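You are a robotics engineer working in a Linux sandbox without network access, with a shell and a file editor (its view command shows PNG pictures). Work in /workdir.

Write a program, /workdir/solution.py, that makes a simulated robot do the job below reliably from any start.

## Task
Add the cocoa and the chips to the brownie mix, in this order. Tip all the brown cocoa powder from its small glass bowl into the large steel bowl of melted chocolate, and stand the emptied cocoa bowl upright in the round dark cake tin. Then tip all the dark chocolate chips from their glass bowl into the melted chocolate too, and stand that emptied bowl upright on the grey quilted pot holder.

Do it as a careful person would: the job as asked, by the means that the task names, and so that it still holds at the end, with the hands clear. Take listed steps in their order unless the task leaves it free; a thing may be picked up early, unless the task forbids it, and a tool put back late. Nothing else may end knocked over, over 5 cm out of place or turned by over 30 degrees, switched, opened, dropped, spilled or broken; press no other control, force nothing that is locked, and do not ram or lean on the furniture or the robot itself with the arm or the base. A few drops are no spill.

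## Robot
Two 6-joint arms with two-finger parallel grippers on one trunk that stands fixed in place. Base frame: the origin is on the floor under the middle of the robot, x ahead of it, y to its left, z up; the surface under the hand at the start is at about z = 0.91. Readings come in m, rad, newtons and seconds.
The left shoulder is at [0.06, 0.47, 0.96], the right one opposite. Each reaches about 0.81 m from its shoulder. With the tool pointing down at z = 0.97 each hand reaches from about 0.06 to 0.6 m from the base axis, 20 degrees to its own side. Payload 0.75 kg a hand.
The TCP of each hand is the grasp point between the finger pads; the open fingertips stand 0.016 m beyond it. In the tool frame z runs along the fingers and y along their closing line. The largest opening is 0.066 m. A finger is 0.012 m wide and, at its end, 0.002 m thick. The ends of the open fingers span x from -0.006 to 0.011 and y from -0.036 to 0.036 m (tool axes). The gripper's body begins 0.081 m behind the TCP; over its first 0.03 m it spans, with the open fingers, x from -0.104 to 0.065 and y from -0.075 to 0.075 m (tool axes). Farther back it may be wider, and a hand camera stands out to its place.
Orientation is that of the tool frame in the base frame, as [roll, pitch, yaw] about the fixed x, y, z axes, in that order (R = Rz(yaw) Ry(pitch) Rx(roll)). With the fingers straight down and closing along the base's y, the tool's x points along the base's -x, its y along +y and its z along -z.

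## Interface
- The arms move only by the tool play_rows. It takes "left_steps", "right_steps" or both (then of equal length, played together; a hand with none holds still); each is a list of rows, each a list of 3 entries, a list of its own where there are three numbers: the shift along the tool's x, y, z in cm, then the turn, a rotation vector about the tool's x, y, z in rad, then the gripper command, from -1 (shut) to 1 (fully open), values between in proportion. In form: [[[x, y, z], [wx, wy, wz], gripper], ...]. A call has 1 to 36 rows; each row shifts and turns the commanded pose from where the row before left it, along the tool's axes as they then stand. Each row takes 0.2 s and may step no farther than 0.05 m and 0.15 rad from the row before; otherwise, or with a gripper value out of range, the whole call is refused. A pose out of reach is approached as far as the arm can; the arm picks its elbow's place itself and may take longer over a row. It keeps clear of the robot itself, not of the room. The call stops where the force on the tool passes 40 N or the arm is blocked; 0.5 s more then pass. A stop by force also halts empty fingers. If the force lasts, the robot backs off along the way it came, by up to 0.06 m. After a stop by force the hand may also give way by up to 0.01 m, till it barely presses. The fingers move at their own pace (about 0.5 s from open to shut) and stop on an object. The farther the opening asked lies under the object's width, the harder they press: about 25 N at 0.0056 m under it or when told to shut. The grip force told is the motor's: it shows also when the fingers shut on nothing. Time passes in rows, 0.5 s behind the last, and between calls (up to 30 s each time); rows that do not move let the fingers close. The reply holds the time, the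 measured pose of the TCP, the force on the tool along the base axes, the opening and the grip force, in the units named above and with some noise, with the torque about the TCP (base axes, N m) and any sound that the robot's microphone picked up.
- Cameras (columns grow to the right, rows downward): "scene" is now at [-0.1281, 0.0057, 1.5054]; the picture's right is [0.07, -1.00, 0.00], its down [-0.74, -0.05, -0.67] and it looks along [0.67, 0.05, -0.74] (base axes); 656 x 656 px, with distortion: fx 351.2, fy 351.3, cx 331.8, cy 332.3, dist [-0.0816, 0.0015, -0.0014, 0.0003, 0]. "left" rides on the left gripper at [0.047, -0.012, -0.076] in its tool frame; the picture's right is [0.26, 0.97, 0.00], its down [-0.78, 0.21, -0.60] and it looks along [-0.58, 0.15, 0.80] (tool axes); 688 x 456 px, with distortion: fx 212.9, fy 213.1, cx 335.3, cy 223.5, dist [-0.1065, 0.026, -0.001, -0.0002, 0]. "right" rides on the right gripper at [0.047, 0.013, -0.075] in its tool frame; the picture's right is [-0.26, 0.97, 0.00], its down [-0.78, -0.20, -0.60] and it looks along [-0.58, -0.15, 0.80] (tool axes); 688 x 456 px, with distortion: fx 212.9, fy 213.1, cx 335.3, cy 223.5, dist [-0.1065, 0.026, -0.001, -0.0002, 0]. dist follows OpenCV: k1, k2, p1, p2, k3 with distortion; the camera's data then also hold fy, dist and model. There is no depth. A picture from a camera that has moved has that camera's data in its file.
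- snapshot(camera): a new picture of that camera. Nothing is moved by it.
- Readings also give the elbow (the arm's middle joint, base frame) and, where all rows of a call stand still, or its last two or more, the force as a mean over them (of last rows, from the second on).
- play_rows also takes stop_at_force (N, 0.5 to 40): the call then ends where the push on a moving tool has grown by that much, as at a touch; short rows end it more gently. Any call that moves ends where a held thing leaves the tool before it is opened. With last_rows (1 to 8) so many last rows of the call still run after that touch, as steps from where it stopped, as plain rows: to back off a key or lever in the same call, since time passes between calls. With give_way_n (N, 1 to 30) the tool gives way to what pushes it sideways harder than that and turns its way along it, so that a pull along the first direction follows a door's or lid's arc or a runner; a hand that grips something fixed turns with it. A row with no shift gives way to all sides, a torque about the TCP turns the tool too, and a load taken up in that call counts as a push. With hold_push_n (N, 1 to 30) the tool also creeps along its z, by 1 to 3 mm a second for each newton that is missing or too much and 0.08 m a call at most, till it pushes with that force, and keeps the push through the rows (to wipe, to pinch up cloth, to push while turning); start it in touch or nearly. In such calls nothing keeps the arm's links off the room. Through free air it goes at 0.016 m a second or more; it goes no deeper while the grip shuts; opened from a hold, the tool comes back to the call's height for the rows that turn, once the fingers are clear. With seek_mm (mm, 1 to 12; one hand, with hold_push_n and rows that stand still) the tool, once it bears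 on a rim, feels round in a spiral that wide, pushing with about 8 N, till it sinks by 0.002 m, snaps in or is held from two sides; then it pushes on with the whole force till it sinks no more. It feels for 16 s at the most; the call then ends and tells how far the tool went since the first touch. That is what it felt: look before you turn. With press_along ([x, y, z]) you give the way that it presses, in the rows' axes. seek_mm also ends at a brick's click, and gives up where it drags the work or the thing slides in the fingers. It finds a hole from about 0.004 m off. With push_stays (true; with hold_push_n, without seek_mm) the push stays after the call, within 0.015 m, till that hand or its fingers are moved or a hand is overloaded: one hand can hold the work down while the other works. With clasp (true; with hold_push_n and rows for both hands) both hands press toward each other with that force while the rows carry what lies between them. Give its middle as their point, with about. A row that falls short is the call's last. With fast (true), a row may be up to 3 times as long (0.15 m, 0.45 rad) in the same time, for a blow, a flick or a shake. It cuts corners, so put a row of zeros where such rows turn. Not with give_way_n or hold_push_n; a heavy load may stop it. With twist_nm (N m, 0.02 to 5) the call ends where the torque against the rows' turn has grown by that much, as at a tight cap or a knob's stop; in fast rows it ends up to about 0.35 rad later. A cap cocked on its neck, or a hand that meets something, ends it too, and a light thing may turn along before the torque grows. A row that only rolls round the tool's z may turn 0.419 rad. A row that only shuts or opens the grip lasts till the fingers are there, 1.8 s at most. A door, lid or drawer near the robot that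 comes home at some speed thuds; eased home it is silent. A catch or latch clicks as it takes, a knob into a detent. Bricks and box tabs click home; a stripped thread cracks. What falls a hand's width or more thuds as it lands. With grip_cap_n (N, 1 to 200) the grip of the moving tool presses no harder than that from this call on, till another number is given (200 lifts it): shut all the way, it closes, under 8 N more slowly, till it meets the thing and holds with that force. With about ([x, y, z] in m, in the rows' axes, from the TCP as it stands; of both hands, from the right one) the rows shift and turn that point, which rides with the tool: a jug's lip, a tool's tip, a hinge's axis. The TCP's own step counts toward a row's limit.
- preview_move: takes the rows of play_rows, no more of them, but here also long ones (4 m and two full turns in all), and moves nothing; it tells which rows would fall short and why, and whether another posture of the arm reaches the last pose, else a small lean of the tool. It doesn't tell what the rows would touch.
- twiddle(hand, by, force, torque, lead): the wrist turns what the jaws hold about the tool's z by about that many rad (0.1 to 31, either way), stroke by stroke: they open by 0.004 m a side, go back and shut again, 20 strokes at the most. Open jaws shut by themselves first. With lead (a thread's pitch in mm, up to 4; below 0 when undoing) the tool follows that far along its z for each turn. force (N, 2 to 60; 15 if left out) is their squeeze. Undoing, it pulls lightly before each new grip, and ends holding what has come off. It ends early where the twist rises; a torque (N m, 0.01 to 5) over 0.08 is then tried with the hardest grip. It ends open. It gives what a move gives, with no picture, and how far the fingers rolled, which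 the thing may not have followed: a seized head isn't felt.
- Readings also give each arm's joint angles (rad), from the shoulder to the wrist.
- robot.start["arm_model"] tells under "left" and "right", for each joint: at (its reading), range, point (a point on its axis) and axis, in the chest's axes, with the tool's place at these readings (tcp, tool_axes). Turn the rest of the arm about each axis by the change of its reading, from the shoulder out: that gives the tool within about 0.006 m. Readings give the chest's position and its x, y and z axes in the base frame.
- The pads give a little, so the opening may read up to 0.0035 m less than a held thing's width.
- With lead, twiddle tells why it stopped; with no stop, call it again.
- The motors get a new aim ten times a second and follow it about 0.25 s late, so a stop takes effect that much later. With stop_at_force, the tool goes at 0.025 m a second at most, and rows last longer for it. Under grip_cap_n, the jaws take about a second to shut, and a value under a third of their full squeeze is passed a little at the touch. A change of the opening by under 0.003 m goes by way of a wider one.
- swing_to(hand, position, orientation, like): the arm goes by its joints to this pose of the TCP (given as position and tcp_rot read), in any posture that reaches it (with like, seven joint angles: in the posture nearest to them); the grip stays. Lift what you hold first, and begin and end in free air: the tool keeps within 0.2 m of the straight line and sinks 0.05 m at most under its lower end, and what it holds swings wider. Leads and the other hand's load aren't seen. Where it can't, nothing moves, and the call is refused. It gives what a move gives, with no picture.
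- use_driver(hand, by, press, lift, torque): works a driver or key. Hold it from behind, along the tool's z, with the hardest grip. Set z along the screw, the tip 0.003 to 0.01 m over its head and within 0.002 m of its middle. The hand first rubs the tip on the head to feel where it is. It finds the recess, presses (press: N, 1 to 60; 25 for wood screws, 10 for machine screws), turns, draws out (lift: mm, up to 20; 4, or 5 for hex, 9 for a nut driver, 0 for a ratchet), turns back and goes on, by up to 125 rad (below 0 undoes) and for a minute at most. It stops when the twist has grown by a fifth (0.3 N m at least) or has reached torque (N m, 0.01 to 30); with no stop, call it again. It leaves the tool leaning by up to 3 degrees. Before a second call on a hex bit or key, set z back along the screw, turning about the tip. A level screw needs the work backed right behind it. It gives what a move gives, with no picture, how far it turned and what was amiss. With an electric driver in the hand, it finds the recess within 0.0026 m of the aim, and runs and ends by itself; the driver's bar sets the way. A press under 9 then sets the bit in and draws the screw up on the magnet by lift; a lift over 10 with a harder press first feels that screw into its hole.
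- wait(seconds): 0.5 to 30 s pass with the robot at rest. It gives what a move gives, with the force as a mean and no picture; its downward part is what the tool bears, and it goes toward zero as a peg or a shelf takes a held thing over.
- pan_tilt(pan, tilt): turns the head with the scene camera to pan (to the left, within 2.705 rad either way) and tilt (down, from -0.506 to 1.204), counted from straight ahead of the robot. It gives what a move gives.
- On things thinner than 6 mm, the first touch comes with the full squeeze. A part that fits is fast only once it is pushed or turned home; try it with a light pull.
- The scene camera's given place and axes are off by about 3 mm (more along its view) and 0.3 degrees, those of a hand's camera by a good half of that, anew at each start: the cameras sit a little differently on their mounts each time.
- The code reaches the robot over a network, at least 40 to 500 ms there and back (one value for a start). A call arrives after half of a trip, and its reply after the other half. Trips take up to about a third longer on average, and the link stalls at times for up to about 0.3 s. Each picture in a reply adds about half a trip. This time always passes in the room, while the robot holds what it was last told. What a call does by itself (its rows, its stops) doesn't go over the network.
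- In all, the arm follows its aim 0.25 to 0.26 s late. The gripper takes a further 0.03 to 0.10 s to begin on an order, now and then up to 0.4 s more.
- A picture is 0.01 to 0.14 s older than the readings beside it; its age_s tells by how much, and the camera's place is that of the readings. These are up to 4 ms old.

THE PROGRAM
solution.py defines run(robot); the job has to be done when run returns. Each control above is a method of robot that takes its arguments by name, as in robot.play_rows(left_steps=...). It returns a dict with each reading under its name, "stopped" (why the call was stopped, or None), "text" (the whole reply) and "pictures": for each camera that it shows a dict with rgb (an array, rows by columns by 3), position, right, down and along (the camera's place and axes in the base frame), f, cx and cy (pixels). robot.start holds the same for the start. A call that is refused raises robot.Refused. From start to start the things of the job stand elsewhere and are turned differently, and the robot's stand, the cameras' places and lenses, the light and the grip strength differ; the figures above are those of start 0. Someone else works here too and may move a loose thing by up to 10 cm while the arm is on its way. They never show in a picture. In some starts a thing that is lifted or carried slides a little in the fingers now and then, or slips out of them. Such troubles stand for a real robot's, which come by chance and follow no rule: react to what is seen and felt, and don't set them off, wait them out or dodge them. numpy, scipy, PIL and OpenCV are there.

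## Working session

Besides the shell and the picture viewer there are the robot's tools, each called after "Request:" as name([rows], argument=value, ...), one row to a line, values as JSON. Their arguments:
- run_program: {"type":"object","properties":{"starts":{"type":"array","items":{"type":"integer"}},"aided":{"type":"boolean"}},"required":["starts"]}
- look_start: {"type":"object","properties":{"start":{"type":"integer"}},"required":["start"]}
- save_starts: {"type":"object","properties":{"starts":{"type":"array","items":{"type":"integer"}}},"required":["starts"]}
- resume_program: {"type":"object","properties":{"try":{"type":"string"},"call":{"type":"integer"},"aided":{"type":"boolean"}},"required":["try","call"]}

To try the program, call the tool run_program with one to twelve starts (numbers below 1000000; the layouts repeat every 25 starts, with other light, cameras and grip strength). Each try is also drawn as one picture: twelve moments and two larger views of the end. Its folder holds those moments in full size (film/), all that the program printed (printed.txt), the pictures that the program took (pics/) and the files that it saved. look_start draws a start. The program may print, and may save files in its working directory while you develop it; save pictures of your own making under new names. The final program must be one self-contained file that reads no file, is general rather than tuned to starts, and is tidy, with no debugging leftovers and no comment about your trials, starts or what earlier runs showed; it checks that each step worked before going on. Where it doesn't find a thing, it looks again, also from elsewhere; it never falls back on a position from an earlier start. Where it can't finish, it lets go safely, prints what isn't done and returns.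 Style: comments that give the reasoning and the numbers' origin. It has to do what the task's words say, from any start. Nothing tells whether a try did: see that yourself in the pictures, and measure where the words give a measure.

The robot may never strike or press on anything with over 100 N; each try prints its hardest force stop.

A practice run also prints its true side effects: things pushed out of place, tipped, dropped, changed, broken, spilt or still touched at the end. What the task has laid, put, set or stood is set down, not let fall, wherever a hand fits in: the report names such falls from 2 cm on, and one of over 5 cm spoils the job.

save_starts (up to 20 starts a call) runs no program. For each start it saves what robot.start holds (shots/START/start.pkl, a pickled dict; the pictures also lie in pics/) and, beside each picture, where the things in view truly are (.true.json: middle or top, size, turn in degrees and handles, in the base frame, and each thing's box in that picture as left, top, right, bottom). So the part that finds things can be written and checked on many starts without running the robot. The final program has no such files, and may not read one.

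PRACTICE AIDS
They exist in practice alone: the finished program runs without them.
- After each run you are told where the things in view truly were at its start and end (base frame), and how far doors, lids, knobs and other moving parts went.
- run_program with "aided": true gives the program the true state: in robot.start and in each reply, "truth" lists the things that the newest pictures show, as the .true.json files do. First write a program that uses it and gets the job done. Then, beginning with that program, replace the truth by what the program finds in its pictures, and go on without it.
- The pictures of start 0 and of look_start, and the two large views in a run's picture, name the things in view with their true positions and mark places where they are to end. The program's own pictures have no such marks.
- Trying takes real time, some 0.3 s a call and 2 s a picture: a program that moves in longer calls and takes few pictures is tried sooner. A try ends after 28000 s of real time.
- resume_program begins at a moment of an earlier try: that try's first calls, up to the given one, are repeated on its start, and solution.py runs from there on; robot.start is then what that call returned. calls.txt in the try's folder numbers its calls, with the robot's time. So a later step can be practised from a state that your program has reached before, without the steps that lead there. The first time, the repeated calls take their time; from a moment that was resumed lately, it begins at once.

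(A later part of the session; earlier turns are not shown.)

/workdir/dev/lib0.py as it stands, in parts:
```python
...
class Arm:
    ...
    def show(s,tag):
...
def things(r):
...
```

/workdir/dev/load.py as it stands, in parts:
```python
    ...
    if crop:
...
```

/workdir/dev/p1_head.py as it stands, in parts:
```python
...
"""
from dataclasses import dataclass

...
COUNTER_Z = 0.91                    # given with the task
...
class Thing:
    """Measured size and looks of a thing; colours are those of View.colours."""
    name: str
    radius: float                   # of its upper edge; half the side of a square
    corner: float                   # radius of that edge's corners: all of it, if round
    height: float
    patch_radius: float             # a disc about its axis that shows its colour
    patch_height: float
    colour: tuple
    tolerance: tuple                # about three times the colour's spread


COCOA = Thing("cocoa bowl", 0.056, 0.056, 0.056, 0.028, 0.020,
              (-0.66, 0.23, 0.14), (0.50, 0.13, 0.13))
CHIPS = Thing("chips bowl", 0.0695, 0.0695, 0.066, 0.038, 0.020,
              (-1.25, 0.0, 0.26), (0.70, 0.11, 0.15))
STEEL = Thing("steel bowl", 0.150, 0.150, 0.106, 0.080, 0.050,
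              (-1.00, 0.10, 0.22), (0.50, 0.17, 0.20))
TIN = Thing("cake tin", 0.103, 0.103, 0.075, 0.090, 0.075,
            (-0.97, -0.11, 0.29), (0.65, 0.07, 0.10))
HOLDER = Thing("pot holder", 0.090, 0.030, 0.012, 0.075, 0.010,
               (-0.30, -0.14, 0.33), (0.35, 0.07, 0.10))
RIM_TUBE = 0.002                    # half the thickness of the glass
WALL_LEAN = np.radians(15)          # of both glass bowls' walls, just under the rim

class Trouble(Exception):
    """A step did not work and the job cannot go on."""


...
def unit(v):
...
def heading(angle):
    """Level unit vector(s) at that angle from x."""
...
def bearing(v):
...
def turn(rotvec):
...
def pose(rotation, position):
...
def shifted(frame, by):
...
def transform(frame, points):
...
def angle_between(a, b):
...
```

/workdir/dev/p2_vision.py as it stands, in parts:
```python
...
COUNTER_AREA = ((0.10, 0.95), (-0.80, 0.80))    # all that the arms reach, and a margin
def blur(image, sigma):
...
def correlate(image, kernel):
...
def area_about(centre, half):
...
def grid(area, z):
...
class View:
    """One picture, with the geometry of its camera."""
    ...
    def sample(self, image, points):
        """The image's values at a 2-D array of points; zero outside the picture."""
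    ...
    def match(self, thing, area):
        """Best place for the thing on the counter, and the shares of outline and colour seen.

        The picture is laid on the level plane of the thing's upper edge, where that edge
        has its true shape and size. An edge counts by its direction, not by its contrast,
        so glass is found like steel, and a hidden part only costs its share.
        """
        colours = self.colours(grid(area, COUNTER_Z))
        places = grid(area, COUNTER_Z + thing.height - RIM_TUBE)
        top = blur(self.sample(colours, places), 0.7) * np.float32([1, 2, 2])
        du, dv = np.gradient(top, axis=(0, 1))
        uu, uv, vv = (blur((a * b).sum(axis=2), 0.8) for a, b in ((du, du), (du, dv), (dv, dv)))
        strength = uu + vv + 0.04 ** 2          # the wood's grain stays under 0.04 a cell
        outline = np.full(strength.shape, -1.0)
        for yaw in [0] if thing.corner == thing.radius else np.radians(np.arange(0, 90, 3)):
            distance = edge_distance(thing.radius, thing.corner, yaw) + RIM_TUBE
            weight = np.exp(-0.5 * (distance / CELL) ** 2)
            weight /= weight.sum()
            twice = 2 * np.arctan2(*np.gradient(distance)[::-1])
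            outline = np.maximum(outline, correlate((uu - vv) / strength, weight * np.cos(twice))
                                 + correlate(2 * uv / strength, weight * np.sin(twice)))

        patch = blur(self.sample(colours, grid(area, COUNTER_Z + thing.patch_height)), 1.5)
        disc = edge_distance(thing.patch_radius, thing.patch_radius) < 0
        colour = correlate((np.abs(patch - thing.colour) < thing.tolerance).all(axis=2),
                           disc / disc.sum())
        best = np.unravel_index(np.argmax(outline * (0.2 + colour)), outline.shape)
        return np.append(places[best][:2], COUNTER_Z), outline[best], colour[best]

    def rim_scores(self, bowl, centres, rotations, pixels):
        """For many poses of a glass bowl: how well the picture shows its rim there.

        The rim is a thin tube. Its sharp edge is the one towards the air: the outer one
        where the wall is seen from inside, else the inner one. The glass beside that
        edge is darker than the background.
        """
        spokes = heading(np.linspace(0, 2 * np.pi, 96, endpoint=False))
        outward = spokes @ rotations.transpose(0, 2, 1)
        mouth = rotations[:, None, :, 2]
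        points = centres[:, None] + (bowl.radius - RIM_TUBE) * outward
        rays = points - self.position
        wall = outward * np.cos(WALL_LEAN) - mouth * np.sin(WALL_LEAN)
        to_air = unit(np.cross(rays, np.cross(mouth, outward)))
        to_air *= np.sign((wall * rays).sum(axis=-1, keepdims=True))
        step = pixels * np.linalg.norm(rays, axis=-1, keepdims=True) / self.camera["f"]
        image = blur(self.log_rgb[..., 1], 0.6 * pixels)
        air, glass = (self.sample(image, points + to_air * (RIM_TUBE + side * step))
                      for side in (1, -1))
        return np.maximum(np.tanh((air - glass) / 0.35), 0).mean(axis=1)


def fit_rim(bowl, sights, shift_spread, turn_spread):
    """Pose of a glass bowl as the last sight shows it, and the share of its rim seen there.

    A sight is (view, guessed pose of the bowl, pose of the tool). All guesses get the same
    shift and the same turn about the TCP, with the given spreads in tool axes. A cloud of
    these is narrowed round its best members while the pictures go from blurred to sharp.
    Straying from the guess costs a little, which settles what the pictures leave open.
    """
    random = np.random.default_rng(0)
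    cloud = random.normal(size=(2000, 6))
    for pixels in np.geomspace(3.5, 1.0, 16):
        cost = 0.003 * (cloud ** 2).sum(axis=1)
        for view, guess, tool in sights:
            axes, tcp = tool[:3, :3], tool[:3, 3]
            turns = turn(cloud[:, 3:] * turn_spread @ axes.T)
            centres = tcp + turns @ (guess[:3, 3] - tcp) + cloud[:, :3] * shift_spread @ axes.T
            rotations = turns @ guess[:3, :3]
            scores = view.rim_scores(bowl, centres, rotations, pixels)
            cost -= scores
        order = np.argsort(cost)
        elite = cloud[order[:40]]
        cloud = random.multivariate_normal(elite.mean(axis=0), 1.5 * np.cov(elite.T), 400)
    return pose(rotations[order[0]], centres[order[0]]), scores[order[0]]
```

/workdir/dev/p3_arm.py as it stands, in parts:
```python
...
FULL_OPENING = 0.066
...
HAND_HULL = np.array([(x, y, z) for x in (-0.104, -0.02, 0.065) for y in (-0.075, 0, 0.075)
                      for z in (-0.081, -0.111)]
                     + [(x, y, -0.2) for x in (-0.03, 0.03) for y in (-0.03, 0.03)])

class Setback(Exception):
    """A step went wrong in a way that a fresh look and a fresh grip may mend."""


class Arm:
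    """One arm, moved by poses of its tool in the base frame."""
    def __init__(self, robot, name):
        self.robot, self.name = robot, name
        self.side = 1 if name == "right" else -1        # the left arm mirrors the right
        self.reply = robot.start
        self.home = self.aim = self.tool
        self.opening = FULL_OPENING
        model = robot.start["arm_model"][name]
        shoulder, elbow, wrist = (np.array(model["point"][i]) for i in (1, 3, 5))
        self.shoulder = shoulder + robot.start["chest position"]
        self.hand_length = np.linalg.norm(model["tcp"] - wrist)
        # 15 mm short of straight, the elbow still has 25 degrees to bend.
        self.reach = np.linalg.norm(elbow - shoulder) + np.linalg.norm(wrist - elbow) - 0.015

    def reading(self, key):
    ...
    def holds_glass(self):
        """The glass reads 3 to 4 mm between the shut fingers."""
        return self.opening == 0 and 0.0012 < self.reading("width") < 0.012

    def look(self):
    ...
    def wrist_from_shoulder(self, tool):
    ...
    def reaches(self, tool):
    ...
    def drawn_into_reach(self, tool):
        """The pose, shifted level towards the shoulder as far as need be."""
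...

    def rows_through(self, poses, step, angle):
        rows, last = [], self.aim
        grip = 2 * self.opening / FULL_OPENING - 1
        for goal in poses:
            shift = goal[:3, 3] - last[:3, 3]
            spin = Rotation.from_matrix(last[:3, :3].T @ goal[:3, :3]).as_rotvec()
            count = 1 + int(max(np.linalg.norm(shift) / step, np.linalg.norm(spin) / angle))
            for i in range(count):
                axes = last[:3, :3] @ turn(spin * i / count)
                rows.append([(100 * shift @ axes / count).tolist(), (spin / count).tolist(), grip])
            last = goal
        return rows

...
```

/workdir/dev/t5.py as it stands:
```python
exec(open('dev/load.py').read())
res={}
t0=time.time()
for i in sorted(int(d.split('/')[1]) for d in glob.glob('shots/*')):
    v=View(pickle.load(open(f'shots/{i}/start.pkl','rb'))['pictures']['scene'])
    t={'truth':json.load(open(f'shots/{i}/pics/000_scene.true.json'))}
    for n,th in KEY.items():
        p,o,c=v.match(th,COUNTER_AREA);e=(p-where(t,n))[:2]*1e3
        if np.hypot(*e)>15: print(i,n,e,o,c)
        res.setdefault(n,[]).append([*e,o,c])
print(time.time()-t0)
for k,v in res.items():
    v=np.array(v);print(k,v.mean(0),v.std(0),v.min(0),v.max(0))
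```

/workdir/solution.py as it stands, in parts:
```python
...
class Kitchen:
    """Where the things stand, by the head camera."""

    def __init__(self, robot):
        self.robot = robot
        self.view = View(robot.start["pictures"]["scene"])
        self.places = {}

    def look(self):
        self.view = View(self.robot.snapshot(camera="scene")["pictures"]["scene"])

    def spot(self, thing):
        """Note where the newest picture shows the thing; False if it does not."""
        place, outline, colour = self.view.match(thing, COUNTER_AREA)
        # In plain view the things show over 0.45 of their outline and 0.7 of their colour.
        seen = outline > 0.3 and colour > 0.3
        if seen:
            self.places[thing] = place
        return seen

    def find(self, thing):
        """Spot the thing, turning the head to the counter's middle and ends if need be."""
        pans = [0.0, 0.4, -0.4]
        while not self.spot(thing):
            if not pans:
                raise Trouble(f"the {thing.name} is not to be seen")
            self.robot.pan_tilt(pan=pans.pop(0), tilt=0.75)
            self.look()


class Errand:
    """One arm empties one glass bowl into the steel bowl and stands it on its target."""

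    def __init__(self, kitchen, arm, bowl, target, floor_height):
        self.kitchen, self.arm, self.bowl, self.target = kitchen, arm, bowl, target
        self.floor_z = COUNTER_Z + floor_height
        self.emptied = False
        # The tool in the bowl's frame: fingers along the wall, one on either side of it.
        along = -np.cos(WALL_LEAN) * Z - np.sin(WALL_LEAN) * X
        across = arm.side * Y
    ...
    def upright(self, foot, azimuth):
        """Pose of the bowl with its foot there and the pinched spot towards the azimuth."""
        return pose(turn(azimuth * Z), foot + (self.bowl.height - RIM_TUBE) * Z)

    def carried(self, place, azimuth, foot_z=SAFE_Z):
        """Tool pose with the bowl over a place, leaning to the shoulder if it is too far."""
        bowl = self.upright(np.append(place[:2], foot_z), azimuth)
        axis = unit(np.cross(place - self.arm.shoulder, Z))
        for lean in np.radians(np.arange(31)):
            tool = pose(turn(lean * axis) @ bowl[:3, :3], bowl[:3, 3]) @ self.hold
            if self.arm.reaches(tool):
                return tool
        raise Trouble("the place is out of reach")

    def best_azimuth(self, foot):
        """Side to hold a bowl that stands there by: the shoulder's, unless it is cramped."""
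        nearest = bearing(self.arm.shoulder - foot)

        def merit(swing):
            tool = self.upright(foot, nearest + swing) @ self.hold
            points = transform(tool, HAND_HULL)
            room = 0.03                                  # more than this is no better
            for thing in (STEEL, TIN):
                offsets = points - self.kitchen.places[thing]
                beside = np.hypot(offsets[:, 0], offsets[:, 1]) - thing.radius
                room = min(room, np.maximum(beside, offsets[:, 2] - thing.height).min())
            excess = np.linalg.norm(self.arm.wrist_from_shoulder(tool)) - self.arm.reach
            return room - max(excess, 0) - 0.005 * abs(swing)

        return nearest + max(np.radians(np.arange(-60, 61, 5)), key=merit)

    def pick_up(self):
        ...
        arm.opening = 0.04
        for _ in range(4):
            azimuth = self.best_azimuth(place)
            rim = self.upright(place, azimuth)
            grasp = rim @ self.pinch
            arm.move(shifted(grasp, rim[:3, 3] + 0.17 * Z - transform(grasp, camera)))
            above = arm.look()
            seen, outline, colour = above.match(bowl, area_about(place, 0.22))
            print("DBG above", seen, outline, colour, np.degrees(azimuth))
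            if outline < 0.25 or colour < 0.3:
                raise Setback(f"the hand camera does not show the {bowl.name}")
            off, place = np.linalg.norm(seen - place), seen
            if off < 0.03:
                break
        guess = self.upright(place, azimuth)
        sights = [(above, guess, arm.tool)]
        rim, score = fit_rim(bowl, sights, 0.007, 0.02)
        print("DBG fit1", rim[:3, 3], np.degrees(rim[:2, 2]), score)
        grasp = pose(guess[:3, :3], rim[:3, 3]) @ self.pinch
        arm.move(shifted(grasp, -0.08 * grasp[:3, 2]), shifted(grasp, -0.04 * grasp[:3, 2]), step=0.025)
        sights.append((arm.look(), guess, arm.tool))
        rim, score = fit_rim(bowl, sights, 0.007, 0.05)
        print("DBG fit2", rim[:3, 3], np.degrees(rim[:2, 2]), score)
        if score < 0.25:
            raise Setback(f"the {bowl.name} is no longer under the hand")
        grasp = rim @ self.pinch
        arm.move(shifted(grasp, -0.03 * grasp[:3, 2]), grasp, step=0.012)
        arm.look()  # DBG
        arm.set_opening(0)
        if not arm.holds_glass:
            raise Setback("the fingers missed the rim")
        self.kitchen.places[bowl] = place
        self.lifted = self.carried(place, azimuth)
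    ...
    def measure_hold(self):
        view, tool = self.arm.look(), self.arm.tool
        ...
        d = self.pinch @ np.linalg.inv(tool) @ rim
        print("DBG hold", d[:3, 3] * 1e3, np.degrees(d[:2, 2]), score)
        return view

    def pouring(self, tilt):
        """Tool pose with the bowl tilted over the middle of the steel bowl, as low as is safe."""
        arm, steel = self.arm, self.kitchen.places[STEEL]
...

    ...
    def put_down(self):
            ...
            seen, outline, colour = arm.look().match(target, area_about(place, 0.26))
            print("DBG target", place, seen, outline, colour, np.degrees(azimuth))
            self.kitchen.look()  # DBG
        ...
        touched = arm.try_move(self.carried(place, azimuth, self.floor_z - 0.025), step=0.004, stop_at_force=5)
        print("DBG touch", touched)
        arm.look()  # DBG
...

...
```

View /workdir/view/a.png

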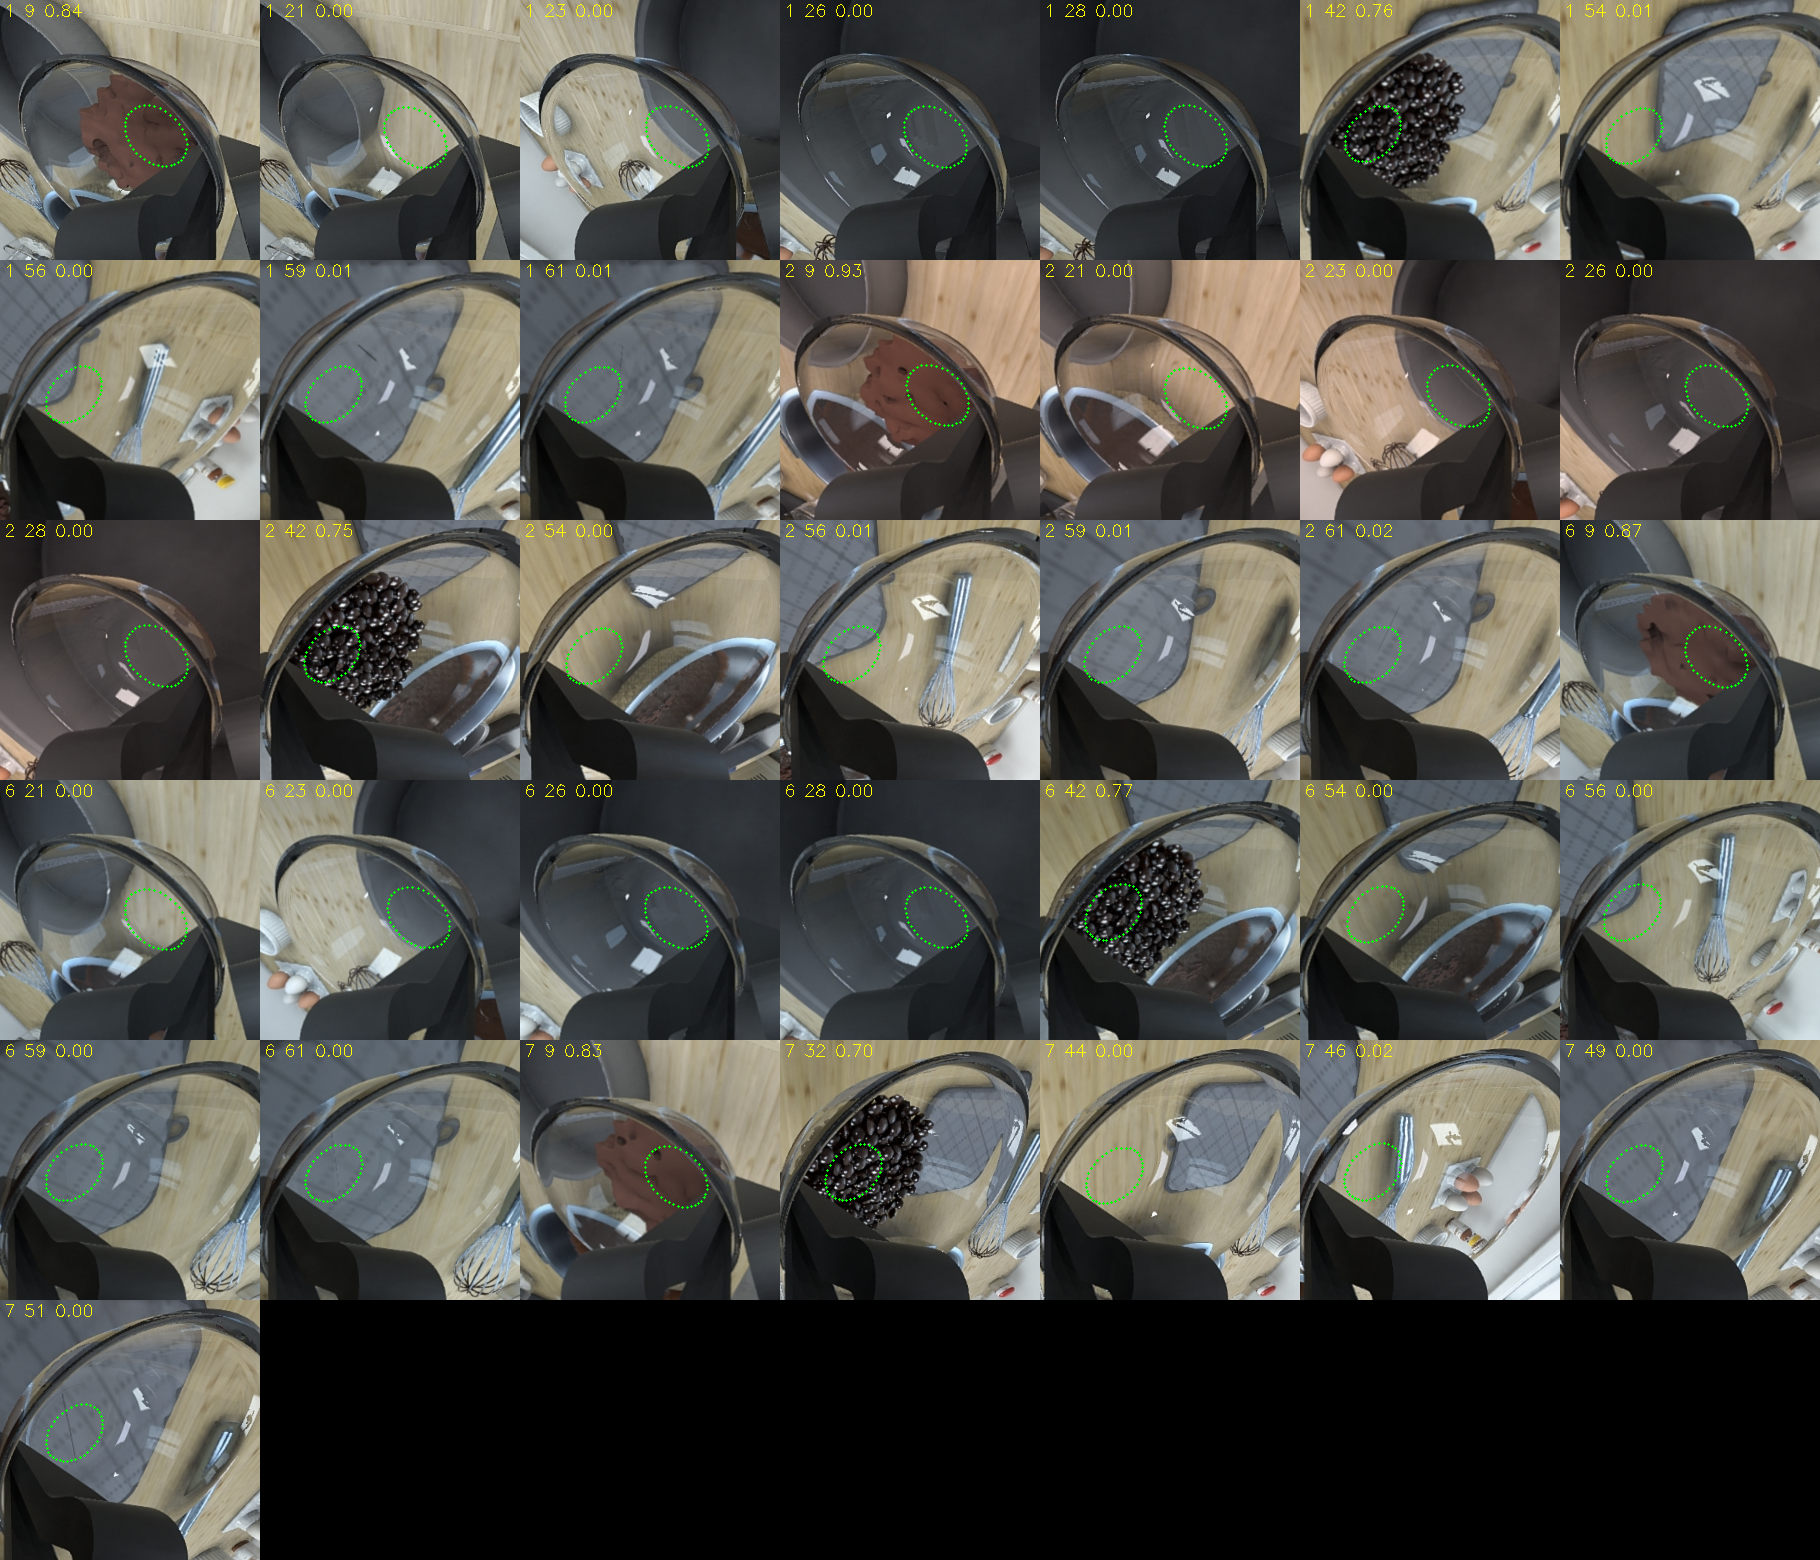

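```bash
cd /workdir; python - <<'E'
import re
def sub(f,a,b):
    s=open(f).read(); assert s.count(a)==1,(f,a); open(f,'w').write(s.replace(a,b))
sub('dev/p1_head.py','from dataclasses import dataclass','from dataclasses import dataclass, replace')
sub('dev/p1_head.py','(-0.97, -0.11, 0.29), (0.65, 0.07, 0.10))','(-0.97, -0.11, 0.26), (0.65, 0.07, 0.14))')
sub('dev/p1_head.py','''class Trouble(Exception):''','''class Setback(Exception):
    """A step went wrong in a way that a fresh look and another go may mend."""


class Trouble(Exception):''')
sub('dev/p3_arm.py','''class Setback(Exception):
    """A step went wrong in a way that a fresh look and a fresh grip may mend."""


''','')
sub('dev/p3_arm.py','''        # 15 mm short of straight, the elbow still has 25 degrees to bend.
        self.reach = np.linalg.norm(elbow - shoulder) + np.linalg.norm(wrist - elbow) - 0.015
''','''        # 32 mm short of straight, the elbow is bent by 37 degrees. With a straighter arm
        # its friction reads as nearly the 40 N that stop a call.
        self.reach = np.linalg.norm(elbow - shoulder) + np.linalg.norm(wrist - elbow) - 0.032
        self.lens = transform(np.linalg.inv(self.tool), robot.start["pictures"][name]["position"])
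''')
sub('dev/p3_arm.py','''        self.opening = FULL_OPENING
''','''        self.opening = FULL_OPENING
        self.pace = 1.0                                 # lowered after an unexpected stop
''')
sub('dev/p3_arm.py','0.0012 < self.reading("width") < 0.012','self.reading("width") > 0.0012')
s=open('dev/p3_arm.py').read()
s=s[:s.index('    def rows_through')]+'''    def rows_through(self, poses, step):
        """Rows of at most step and just under the 0.15 rad that are allowed."""
        rows, last = [], self.aim
        grip = 2 * self.opening / FULL_OPENING - 1
        for goal in poses:
            shift = goal[:3, 3] - last[:3, 3]
            spin = Rotation.from_matrix(last[:3, :3].T @ goal[:3, :3]).as_rotvec()
            length = max(np.linalg.norm(shift) / step, np.linalg.norm(spin) / 0.145)
            count = 1 + int(length / self.pace)
            for i in range(count):
                axes = last[:3, :3] @ turn(spin * i / count)
                rows.append([(100 * shift @ axes / count).tolist(), (spin / count).tolist(), grip])
            last = goal
        return rows

    def try_move(self, *poses, step=0.035, **options):
        """Go through the poses; return why the arm stopped on the way, if it did."""
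        rows = self.rows_through(poses, step)
        for first in range(0, len(rows), 36):
            self.reply = self.robot.play_rows(**{f"{self.name}_steps": rows[first:first + 36]},
                                              **options)
            if self.reply["stopped"]:
                self.aim = self.tool
                return self.reply["stopped"]
        self.aim = poses[-1]
        return None

    def move(self, *poses, **options):
        """A move that should meet nothing and lose nothing."""
        held = self.holds_glass
        stopped = self.try_move(*poses, **options)
        if held and not self.holds_glass:
            raise Setback("the bowl slipped out of the fingers")
        if stopped:
            self.pace = 0.6
            raise Setback(stopped)

    def set_opening(self, opening):
        """Three still rows cover the fingers' delay and their half second of travel."""
        self.opening = opening
        self.try_move(*[self.aim] * 3)
'''+'\n\n'
open('dev/p3_arm.py','w').write(s)
sub('dev/p2_vision.py','''    def rim_scores(self''','''    def remains(self, bowl, frame):
        """Share of a held bowl's floor that has the colour of its contents."""
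        colours = blur(self.colours(grid(area_about(frame[:3, 3], 0.26), COUNTER_Z)), 1.5)
        # 30 mm square, set off by 6 mm from the side where the inner finger hides the floor.
        floor = transform(frame, grid(area_about(-0.006 * X, 0.015), 0.009 - bowl.height))
        return bowl.has_colour(self.sample(colours, floor)).mean()

    def rim_scores(self''')
sub('dev/p2_vision.py','''correlate((np.abs(patch - thing.colour) < thing.tolerance).all(axis=2),
                           disc / disc.sum())''','correlate(thing.has_colour(patch), disc / disc.sum())')
sub('dev/p1_head.py','''the colour's spread
''','''the colour's spread

    def has_colour(self, colours):
        return (np.abs(colours - self.colour) < self.tolerance).all(axis=-1)
''')
E
cat > dev/p4_job.py <<'E'
# ---------------------------------------------------------------- the job

# The steel bowl is the tallest thing on the way. The arm sags by up to 25 mm as it moves
# and reads up to 10 mm wrong, so whatever is told to stay above this level clears it.
SAFE_Z = COUNTER_Z + STEEL.height + 0.05
PINCH_DEPTH = 0.008                 # TCP under the rim: the fingertips stay above the contents

# The pour, in degrees. The contents begin to run at a tilt of about 80. LIP is the angle
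# round the rim from the fingers to the lowest spot: pouring sideways reaches farthest, and
# rolling the hand on top later on keeps it clear of the steel bowl. MOUTH is the angle from
# the arm's direction to the way the mouth faces: it keeps the wrist bent and within its range.
POUR_TILT = (0, 55, 80, 105, 125, 160)
POUR_LIP = (95, 103, 128, 158, 172, 178)
POUR_MOUTH = (95, 106, 118, 127, 130, 130)
CARRY_TILT = 20
READY_TILT = 55                     # nothing runs out yet
FULL_TILT = 148


class Kitchen:
    """Where the things stand, by the head camera."""

    def __init__(self, robot):
        self.robot = robot
        self.places = {}

    def spot(self, *things, area=COUNTER_AREA):
        """Note where a new picture shows the things, and return those that it does not show."""
        view = View(self.robot.snapshot(camera="scene")["pictures"]["scene"])
        missing = []
        for thing in things:
            place, outline, colour = view.match(thing, area)
            print("DBG spot", thing.name, place, round(outline, 2), round(colour, 2))
            # In plain view the things show over 0.44 of their outline and 0.7 of their colour.
            if outline > 0.35 and colour > 0.3:
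                self.places[thing] = place
            else:
                missing.append(thing)
        return missing

    def find(self, *things, area=COUNTER_AREA):
        """Spot the things, turning the head to the counter's ends and middle if need be."""
        pans = [0.3, -0.3, 0.0]
        while things := self.spot(*things, area=area):
            if not pans:
                raise Trouble(f"the {things[0].name} is not to be seen")
            self.robot.pan_tilt(pan=pans.pop(0), tilt=0.75)


class Errand:
    """One arm empties one glass bowl into the steel bowl and stands it on its target."""

    def __init__(self, kitchen, arm, bowl, target, floor_height):
        self.kitchen, self.arm, self.bowl, self.target = kitchen, arm, bowl, target
        self.floor_z = COUNTER_Z + floor_height
        self.emptied = self.put_away = False
        self.origin = None          # place and azimuth of the last pick-up
        # The tool in the bowl's frame: fingers along the wall, one on either side of it.
        along = -np.cos(WALL_LEAN) * Z - np.sin(WALL_LEAN) * X
        across = arm.side * Y
        self.pinch = pose(np.column_stack([across, np.cross(along, across), along]),
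                          (bowl.radius - RIM_TUBE) * X + PINCH_DEPTH * along)
        self.hold = self.pinch      # the same, as last measured in the hand
        # The glass from rim to foot, in shares of its radius and height.
        self.hull = np.array([bowl.radius * wide * spoke - bowl.height * deep * Z
                              for spoke in heading(np.radians(np.arange(0, 360, 15)))
                              for wide, deep in ((1, 0), (0.9, 0.4), (0.75, 0.75), (0.45, 1))])

    @property
    def sought(self):
        """The bowl as the cameras look for it: once empty, it has no colour of its own."""
        if self.emptied:
            return replace(self.bowl, tolerance=(np.inf,) * 3,
                           height=self.bowl.height + self.floor_z - COUNTER_Z)
        return self.bowl

    @property
    def held(self):
        """Pose of the bowl in the hand, by the arm's readings."""
        return self.arm.tool @ np.linalg.inv(self.hold)

    @property
    def tilt(self):
        return np.degrees(angle_between(self.held[:3, 2], Z))

    # ---- poses

    def upright(self, foot, azimuth):
        """Pose of the bowl with its foot there and the pinched spot towards the azimuth."""
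        return pose(turn(azimuth * Z), foot + (self.bowl.height - RIM_TUBE) * Z)

    def carried(self, place, azimuth, foot_z=SAFE_Z):
        """Tool pose with the bowl over a place, leaning to the shoulder if it is too far."""
        bowl = self.upright(np.append(place[:2], foot_z), azimuth)
        axis = unit(np.cross(place - self.arm.shoulder, Z))
        for lean in np.radians(np.arange(CARRY_TILT + 1)):
            tool = pose(turn(lean * axis) @ bowl[:3, :3], bowl[:3, 3]) @ self.hold
            if self.arm.reaches(tool):
                break
        return self.arm.drawn_into_reach(tool)

    def pouring(self, tilt):
        """Tool pose with the bowl tilted over the middle of the steel bowl, as low as is safe."""
        arm, steel = self.arm, self.kitchen.places[STEEL]
        lip, mouth = (arm.side * np.radians(np.interp(tilt, POUR_TILT, column))
                      for column in (POUR_LIP, POUR_MOUTH))
        facing = bearing(steel - arm.shoulder) - mouth
        rotation = turn(facing * Z) @ turn(np.radians(tilt) * Y) @ turn(-lip * Z)
        # What slides over the lip lands about 15 mm ahead of it.
        centre = steel - 0.015 * heading(facing) - self.bowl.radius * rotation @ heading(lip)
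        bowl = pose(rotation, centre)
        tool = bowl @ self.hold
        lowest = min(transform(bowl, self.hull)[:, 2].min(), transform(tool, HAND_HULL)[:, 2].min())
        return shifted(tool, (SAFE_Z - lowest) * Z)

    def best_azimuth(self, foot):
        """Side to hold a bowl that stands there by: the shoulder's, unless it is cramped."""
        nearest = bearing(self.arm.shoulder - foot)

        def merit(swing):
            tool = self.upright(foot, nearest + swing) @ self.hold
            points = transform(tool, HAND_HULL)
            room = 0.03                                  # more than this is no better
            for thing in (STEEL, TIN):
                offsets = points - self.kitchen.places[thing]
                beside = np.hypot(offsets[:, 0], offsets[:, 1]) - thing.radius
                room = min(room, np.maximum(beside, offsets[:, 2] - thing.height).min())
            excess = np.linalg.norm(self.arm.wrist_from_shoulder(tool)) - self.arm.reach
            return room - max(excess, 0) - 0.005 * abs(swing)

        return nearest + max(np.radians(np.arange(-60, 61, 5)), key=merit)

    def clear_of_steel(self, place):
        """The nearest place where the bowl can go up and down past the steel bowl's wide rim."""
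        steel = self.kitchen.places[STEEL]
        gap = np.linalg.norm(place - steel) - STEEL.radius - self.bowl.radius
        return place + max(0.02 - gap, 0) * unit(place - steel)

    # ---- steps

    def withdraw(self):
        """Take the open hand out along the fingers, up, and out of the head camera's way."""
        arm = self.arm
        if arm.opening == 0:
            arm.set_opening(0.022)
        if arm.aim[2, 3] < SAFE_Z:
            clear = shifted(arm.aim, -0.05 * arm.aim[:3, 2])
            clear_above = shifted(clear, max(SAFE_Z + 0.02 - clear[2, 3], 0) * Z)
            arm.move(clear, arm.drawn_into_reach(clear_above), step=0.02)

    def hover_over_bowl(self):
        """Bring the hand camera over the bowl, following it if it was moved; return the sight."""
        arm, place = self.arm, self.kitchen.places[self.sought]
        for _ in range(4):
            azimuth = self.best_azimuth(place)
            rim = self.upright(place, azimuth)
            grasp = rim @ self.pinch
            above = shifted(grasp, rim[:3, 3] + 0.17 * Z - transform(grasp, arm.lens))
            arm.move(arm.drawn_into_reach(above))
            view = arm.look()
            seen, outline, colour = view.match(self.sought, area_about(place, 0.22))
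            print("DBG above", seen, outline, colour, np.degrees(azimuth))
            if outline < 0.3 or colour < 0.3:
                break
            if np.linalg.norm(seen - place) < 0.03:
                return view, self.upright(seen, azimuth), arm.tool
            place = seen
        raise Setback(f"the hand camera does not show the {self.bowl.name}")

    def pick_up(self):
        arm, bowl = self.arm, self.bowl
        self.hold = self.pinch
        arm.opening = 0.04
        sights = [self.hover_over_bowl()]
        guess = sights[0][1]
        rim, score = fit_rim(bowl, sights, 0.007, 0.02)
        print("DBG fit1", rim[:3, 3], np.degrees(rim[:2, 2]), score)
        grasp = pose(guess[:3, :3], rim[:3, 3]) @ self.pinch
        arm.move(*(shifted(grasp, -back * grasp[:3, 2]) for back in (0.08, 0.04)), step=0.025)
        sights.append((arm.look(), guess, arm.tool))
        rim, score = fit_rim(bowl, sights, 0.007, 0.05)
        print("DBG fit2", rim[:3, 3], np.degrees(rim[:2, 2]), score)
        if score < 0.3:
            raise Setback(f"the {bowl.name} is no longer under the hand")
        grasp = rim @ self.pinch
        # Friction halts the sinking hand 4 mm short.
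        arm.move(*(shifted(grasp, -back * grasp[:3, 2]) for back in (0.03, -0.004)), step=0.012)
        arm.look()  # DBG
        arm.set_opening(0)
        if not arm.holds_glass or arm.reading("width") > 0.008:
            self.withdraw()
            raise Setback("the fingers did not close on the rim alone")
        place = self.clear_of_steel(np.append(rim[:2, 3], COUNTER_Z))
        self.origin = place, bearing(guess[:3, 0])
        arm.move(self.carried(*self.origin, COUNTER_Z + 0.02), self.carried(*self.origin), step=0.025)
        self.measure_hold(arm.look())

    def measure_hold(self, view):
        tool = self.arm.tool
        rim, score = fit_rim(self.bowl, [(view, self.held, tool)],
                             (0.003, 0.001, 0.004), (0.05, 0.08, 0.03))
        d = self.pinch @ np.linalg.inv(tool) @ rim
        print("DBG hold", d[:3, 3] * 1e3, np.degrees(d[:2, 2]), score, view.remains(self.bowl, rim))

    def tilt_to(self, goal, stride=20):
        """Tilt the bowl over the steel bowl, by at most stride degrees a row."""
        first = max(self.tilt, CARRY_TILT)
        tilts = np.linspace(first, goal, 2 + int(abs(goal - first) / stride))
        self.arm.move(*(self.arm.drawn_into_reach(self.pouring(tilt)) for tilt in tilts))

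    def step_back_and_find(self, thing):
        self.arm.move(self.carried(*self.origin))
        self.kitchen.find(thing)

    def pour(self):
        arm, kitchen = self.arm, self.kitchen
        for _ in range(3):
            aimed_at = kitchen.places[STEEL]
            self.tilt_to(READY_TILT)
            if kitchen.spot(STEEL):
                self.step_back_and_find(STEEL)
                self.tilt_to(READY_TILT)
            if np.linalg.norm(kitchen.places[STEEL] - aimed_at) < 0.03:
                break
        self.measure_hold(arm.look())  # DBG
        self.tilt_to(FULL_TILT, stride=4)
        arm.move(*[arm.drawn_into_reach(self.pouring(FULL_TILT - 8)), arm.aim] * 3)
        arm.look()  # DBG
        self.emptied = True

    def hover_over_target(self):
        """Bring the bowl over its target, following that if it was moved; return its place."""
        arm, target = self.arm, self.target
        if self.tilt > READY_TILT:
            self.tilt_to(CARRY_TILT)
        for _ in range(4):
            place = self.kitchen.places[target]
            azimuth = self.best_azimuth(np.append(place[:2], self.floor_z))
            arm.move(self.carried(place, azimuth))
            view = arm.look()
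            self.measure_hold(view)
            if view.remains(self.bowl, self.held) > 0.06:
                self.emptied = False
                raise Setback(f"something is left in the {self.bowl.name}")
            seen, outline, colour = view.match(target, area_about(place, 0.26))
            print("DBG target", place, seen, outline, colour, np.degrees(azimuth))
            if outline < 0.3:
                self.step_back_and_find(target)
                continue
            self.kitchen.places[target] = seen
            if np.linalg.norm(seen - place) < 0.035:
                return seen, azimuth
        raise Setback(f"the hand camera does not show the {target.name}")

    def set_down(self, place, azimuth, floor_z):
        arm = self.arm
        arm.move(*(self.carried(place, azimuth, z) for z in np.linspace(SAFE_Z, floor_z + 0.035, 8)))
        for _ in range(4):
            arm.try_move(self.carried(place, azimuth, floor_z - 0.025), step=0.004, stop_at_force=5)
            gap = transform(self.held, self.hull)[:, 2].min() - floor_z
            print("DBG touch", gap, arm.reply["stopped"])
            if gap < 0.007:
                break
        arm.look()  # DBG
        if gap > 0.025:
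            raise Setback(f"the {self.bowl.name} met something on its way down")
        self.withdraw()

    def stand_on_target(self):
        place, azimuth = self.hover_over_target()
        if self.target is TIN:
            place = place - 0.01 * heading(azimuth)
        self.set_down(self.clear_of_steel(place), azimuth, self.floor_z)
        view = self.arm.look()
        area = area_about(place, 0.26)
        (bowl, outline, _), (target, _, _) = view.match(self.sought, area), view.match(self.target, area)
        print("DBG stands", bowl, outline, target)
        self.put_away = outline > 0.38 and np.linalg.norm(bowl - target) < 0.05

    def attempt(self):
        """Do what is still to be done, from whatever state the last attempt has left."""
        arm, kitchen = self.arm, self.kitchen
        if not arm.holds_glass:
            self.withdraw()
            if arm.aim is not arm.home:
                arm.move(arm.home)
            if self.emptied:
                kitchen.find(STEEL, self.target)
                target = kitchen.places[self.target]
                kitchen.find(self.sought, area=area_about((target + self.origin[0]) / 2, 0.32))
                self.put_away = np.linalg.norm(kitchen.places[self.sought] - target) < 0.05
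                if self.put_away:
                    return
            else:
                kitchen.find(STEEL, self.target, self.bowl)
            self.pick_up()
        elif arm.aim[2, 3] < SAFE_Z:
            arm.move(self.carried(self.held[:3, 3], bearing(self.held[:3, 0])), step=0.02)
        if not self.emptied:
            self.pour()
        self.stand_on_target()

    def run(self):
        for _ in range(6):
            try:
                self.attempt()
            except Setback as setback:
                print(f"Setback with the {self.bowl.name}: {setback}")
            if self.put_away:
                return
        raise Trouble(f"too many setbacks with the {self.bowl.name}")

    def leave(self):
        """End with the hand empty and clear; a bowl still in it goes back where it stood."""
        arm = self.arm
        try:
            if arm.holds_glass:
                if self.tilt > READY_TILT:
                    self.tilt_to(CARRY_TILT)
                self.set_down(*self.origin, COUNTER_Z)
            self.withdraw()
            arm.move(arm.home)
        except Setback as setback:
            print(f"The {arm.name} arm stays where it is: {setback}")


def run(robot):
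    kitchen = Kitchen(robot)
    # The tin's floor is 4 mm thick.
    errands = (Errand(kitchen, Arm(robot, "right"), COCOA, TIN, 0.004),
               Errand(kitchen, Arm(robot, "left"), CHIPS, HOLDER, HOLDER.height))
    for errand in errands:
        try:
            errand.run()
        except (Trouble, robot.Refused) as trouble:
            print(f"Giving up: {trouble}")
            break
        finally:
            errand.leave()
    robot.snapshot(camera="scene")  # DBG
    for errand in errands:
        if not errand.emptied:
            print(f"Not done: the {errand.bowl.name} is not emptied into the steel bowl")
        if not errand.put_away:
            print(f"Not done: the {errand.bowl.name} does not stand at the {errand.target.name}")

E
cat dev/p[0-9]_*.py > solution.py; python -m pyflakes solution.py; python --version; python dev/t5.py | tail -12
```

```text
Python 3.13.15
40 holder [-16.  -8.] 0.7855287194252014 1.0
51 holder [-20.   0.] 0.6640207171440125 1.0
56 steel [10. 12.] 0.8767765760421753 0.9992021
61 steel [12. 10.] 0.8553733825683594 1.0
62 steel [12. 10.] 0.8522685170173645 1.0
65 holder [-14.   8.] 0.7631235122680664 1.0
91.87299060821533
cocoa [1.467 0.4   0.601 0.994] [5.309 3.367 0.037 0.01 ] [-11.     -8.      0.531   0.951] [15.     7.     0.679  1.   ]
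chips [1.083 1.1   0.595 0.937] [4.428 3.203 0.063 0.056] [-11.     -9.      0.448   0.745] [10.     8.     0.705  1.   ]
steel [2.767 3.467 0.847 0.996] [6.664 3.649 0.02  0.009] [-10.     -6.      0.809   0.94 ] [22.  12.   0.9  1. ]
tin [2.667 3.717 0.709 0.996] [4.233 3.292 0.027 0.005] [-8.    -6.     0.654  0.983] [15.    10.     0.764  1.   ]
holder [-6.617  2.3    0.703  1.   ] [8.062 3.383 0.04  0.   ] [-20.     -8.      0.595   0.999] [20.    12.     0.786  1.   ]
python3.13: No module named pyflakes
```

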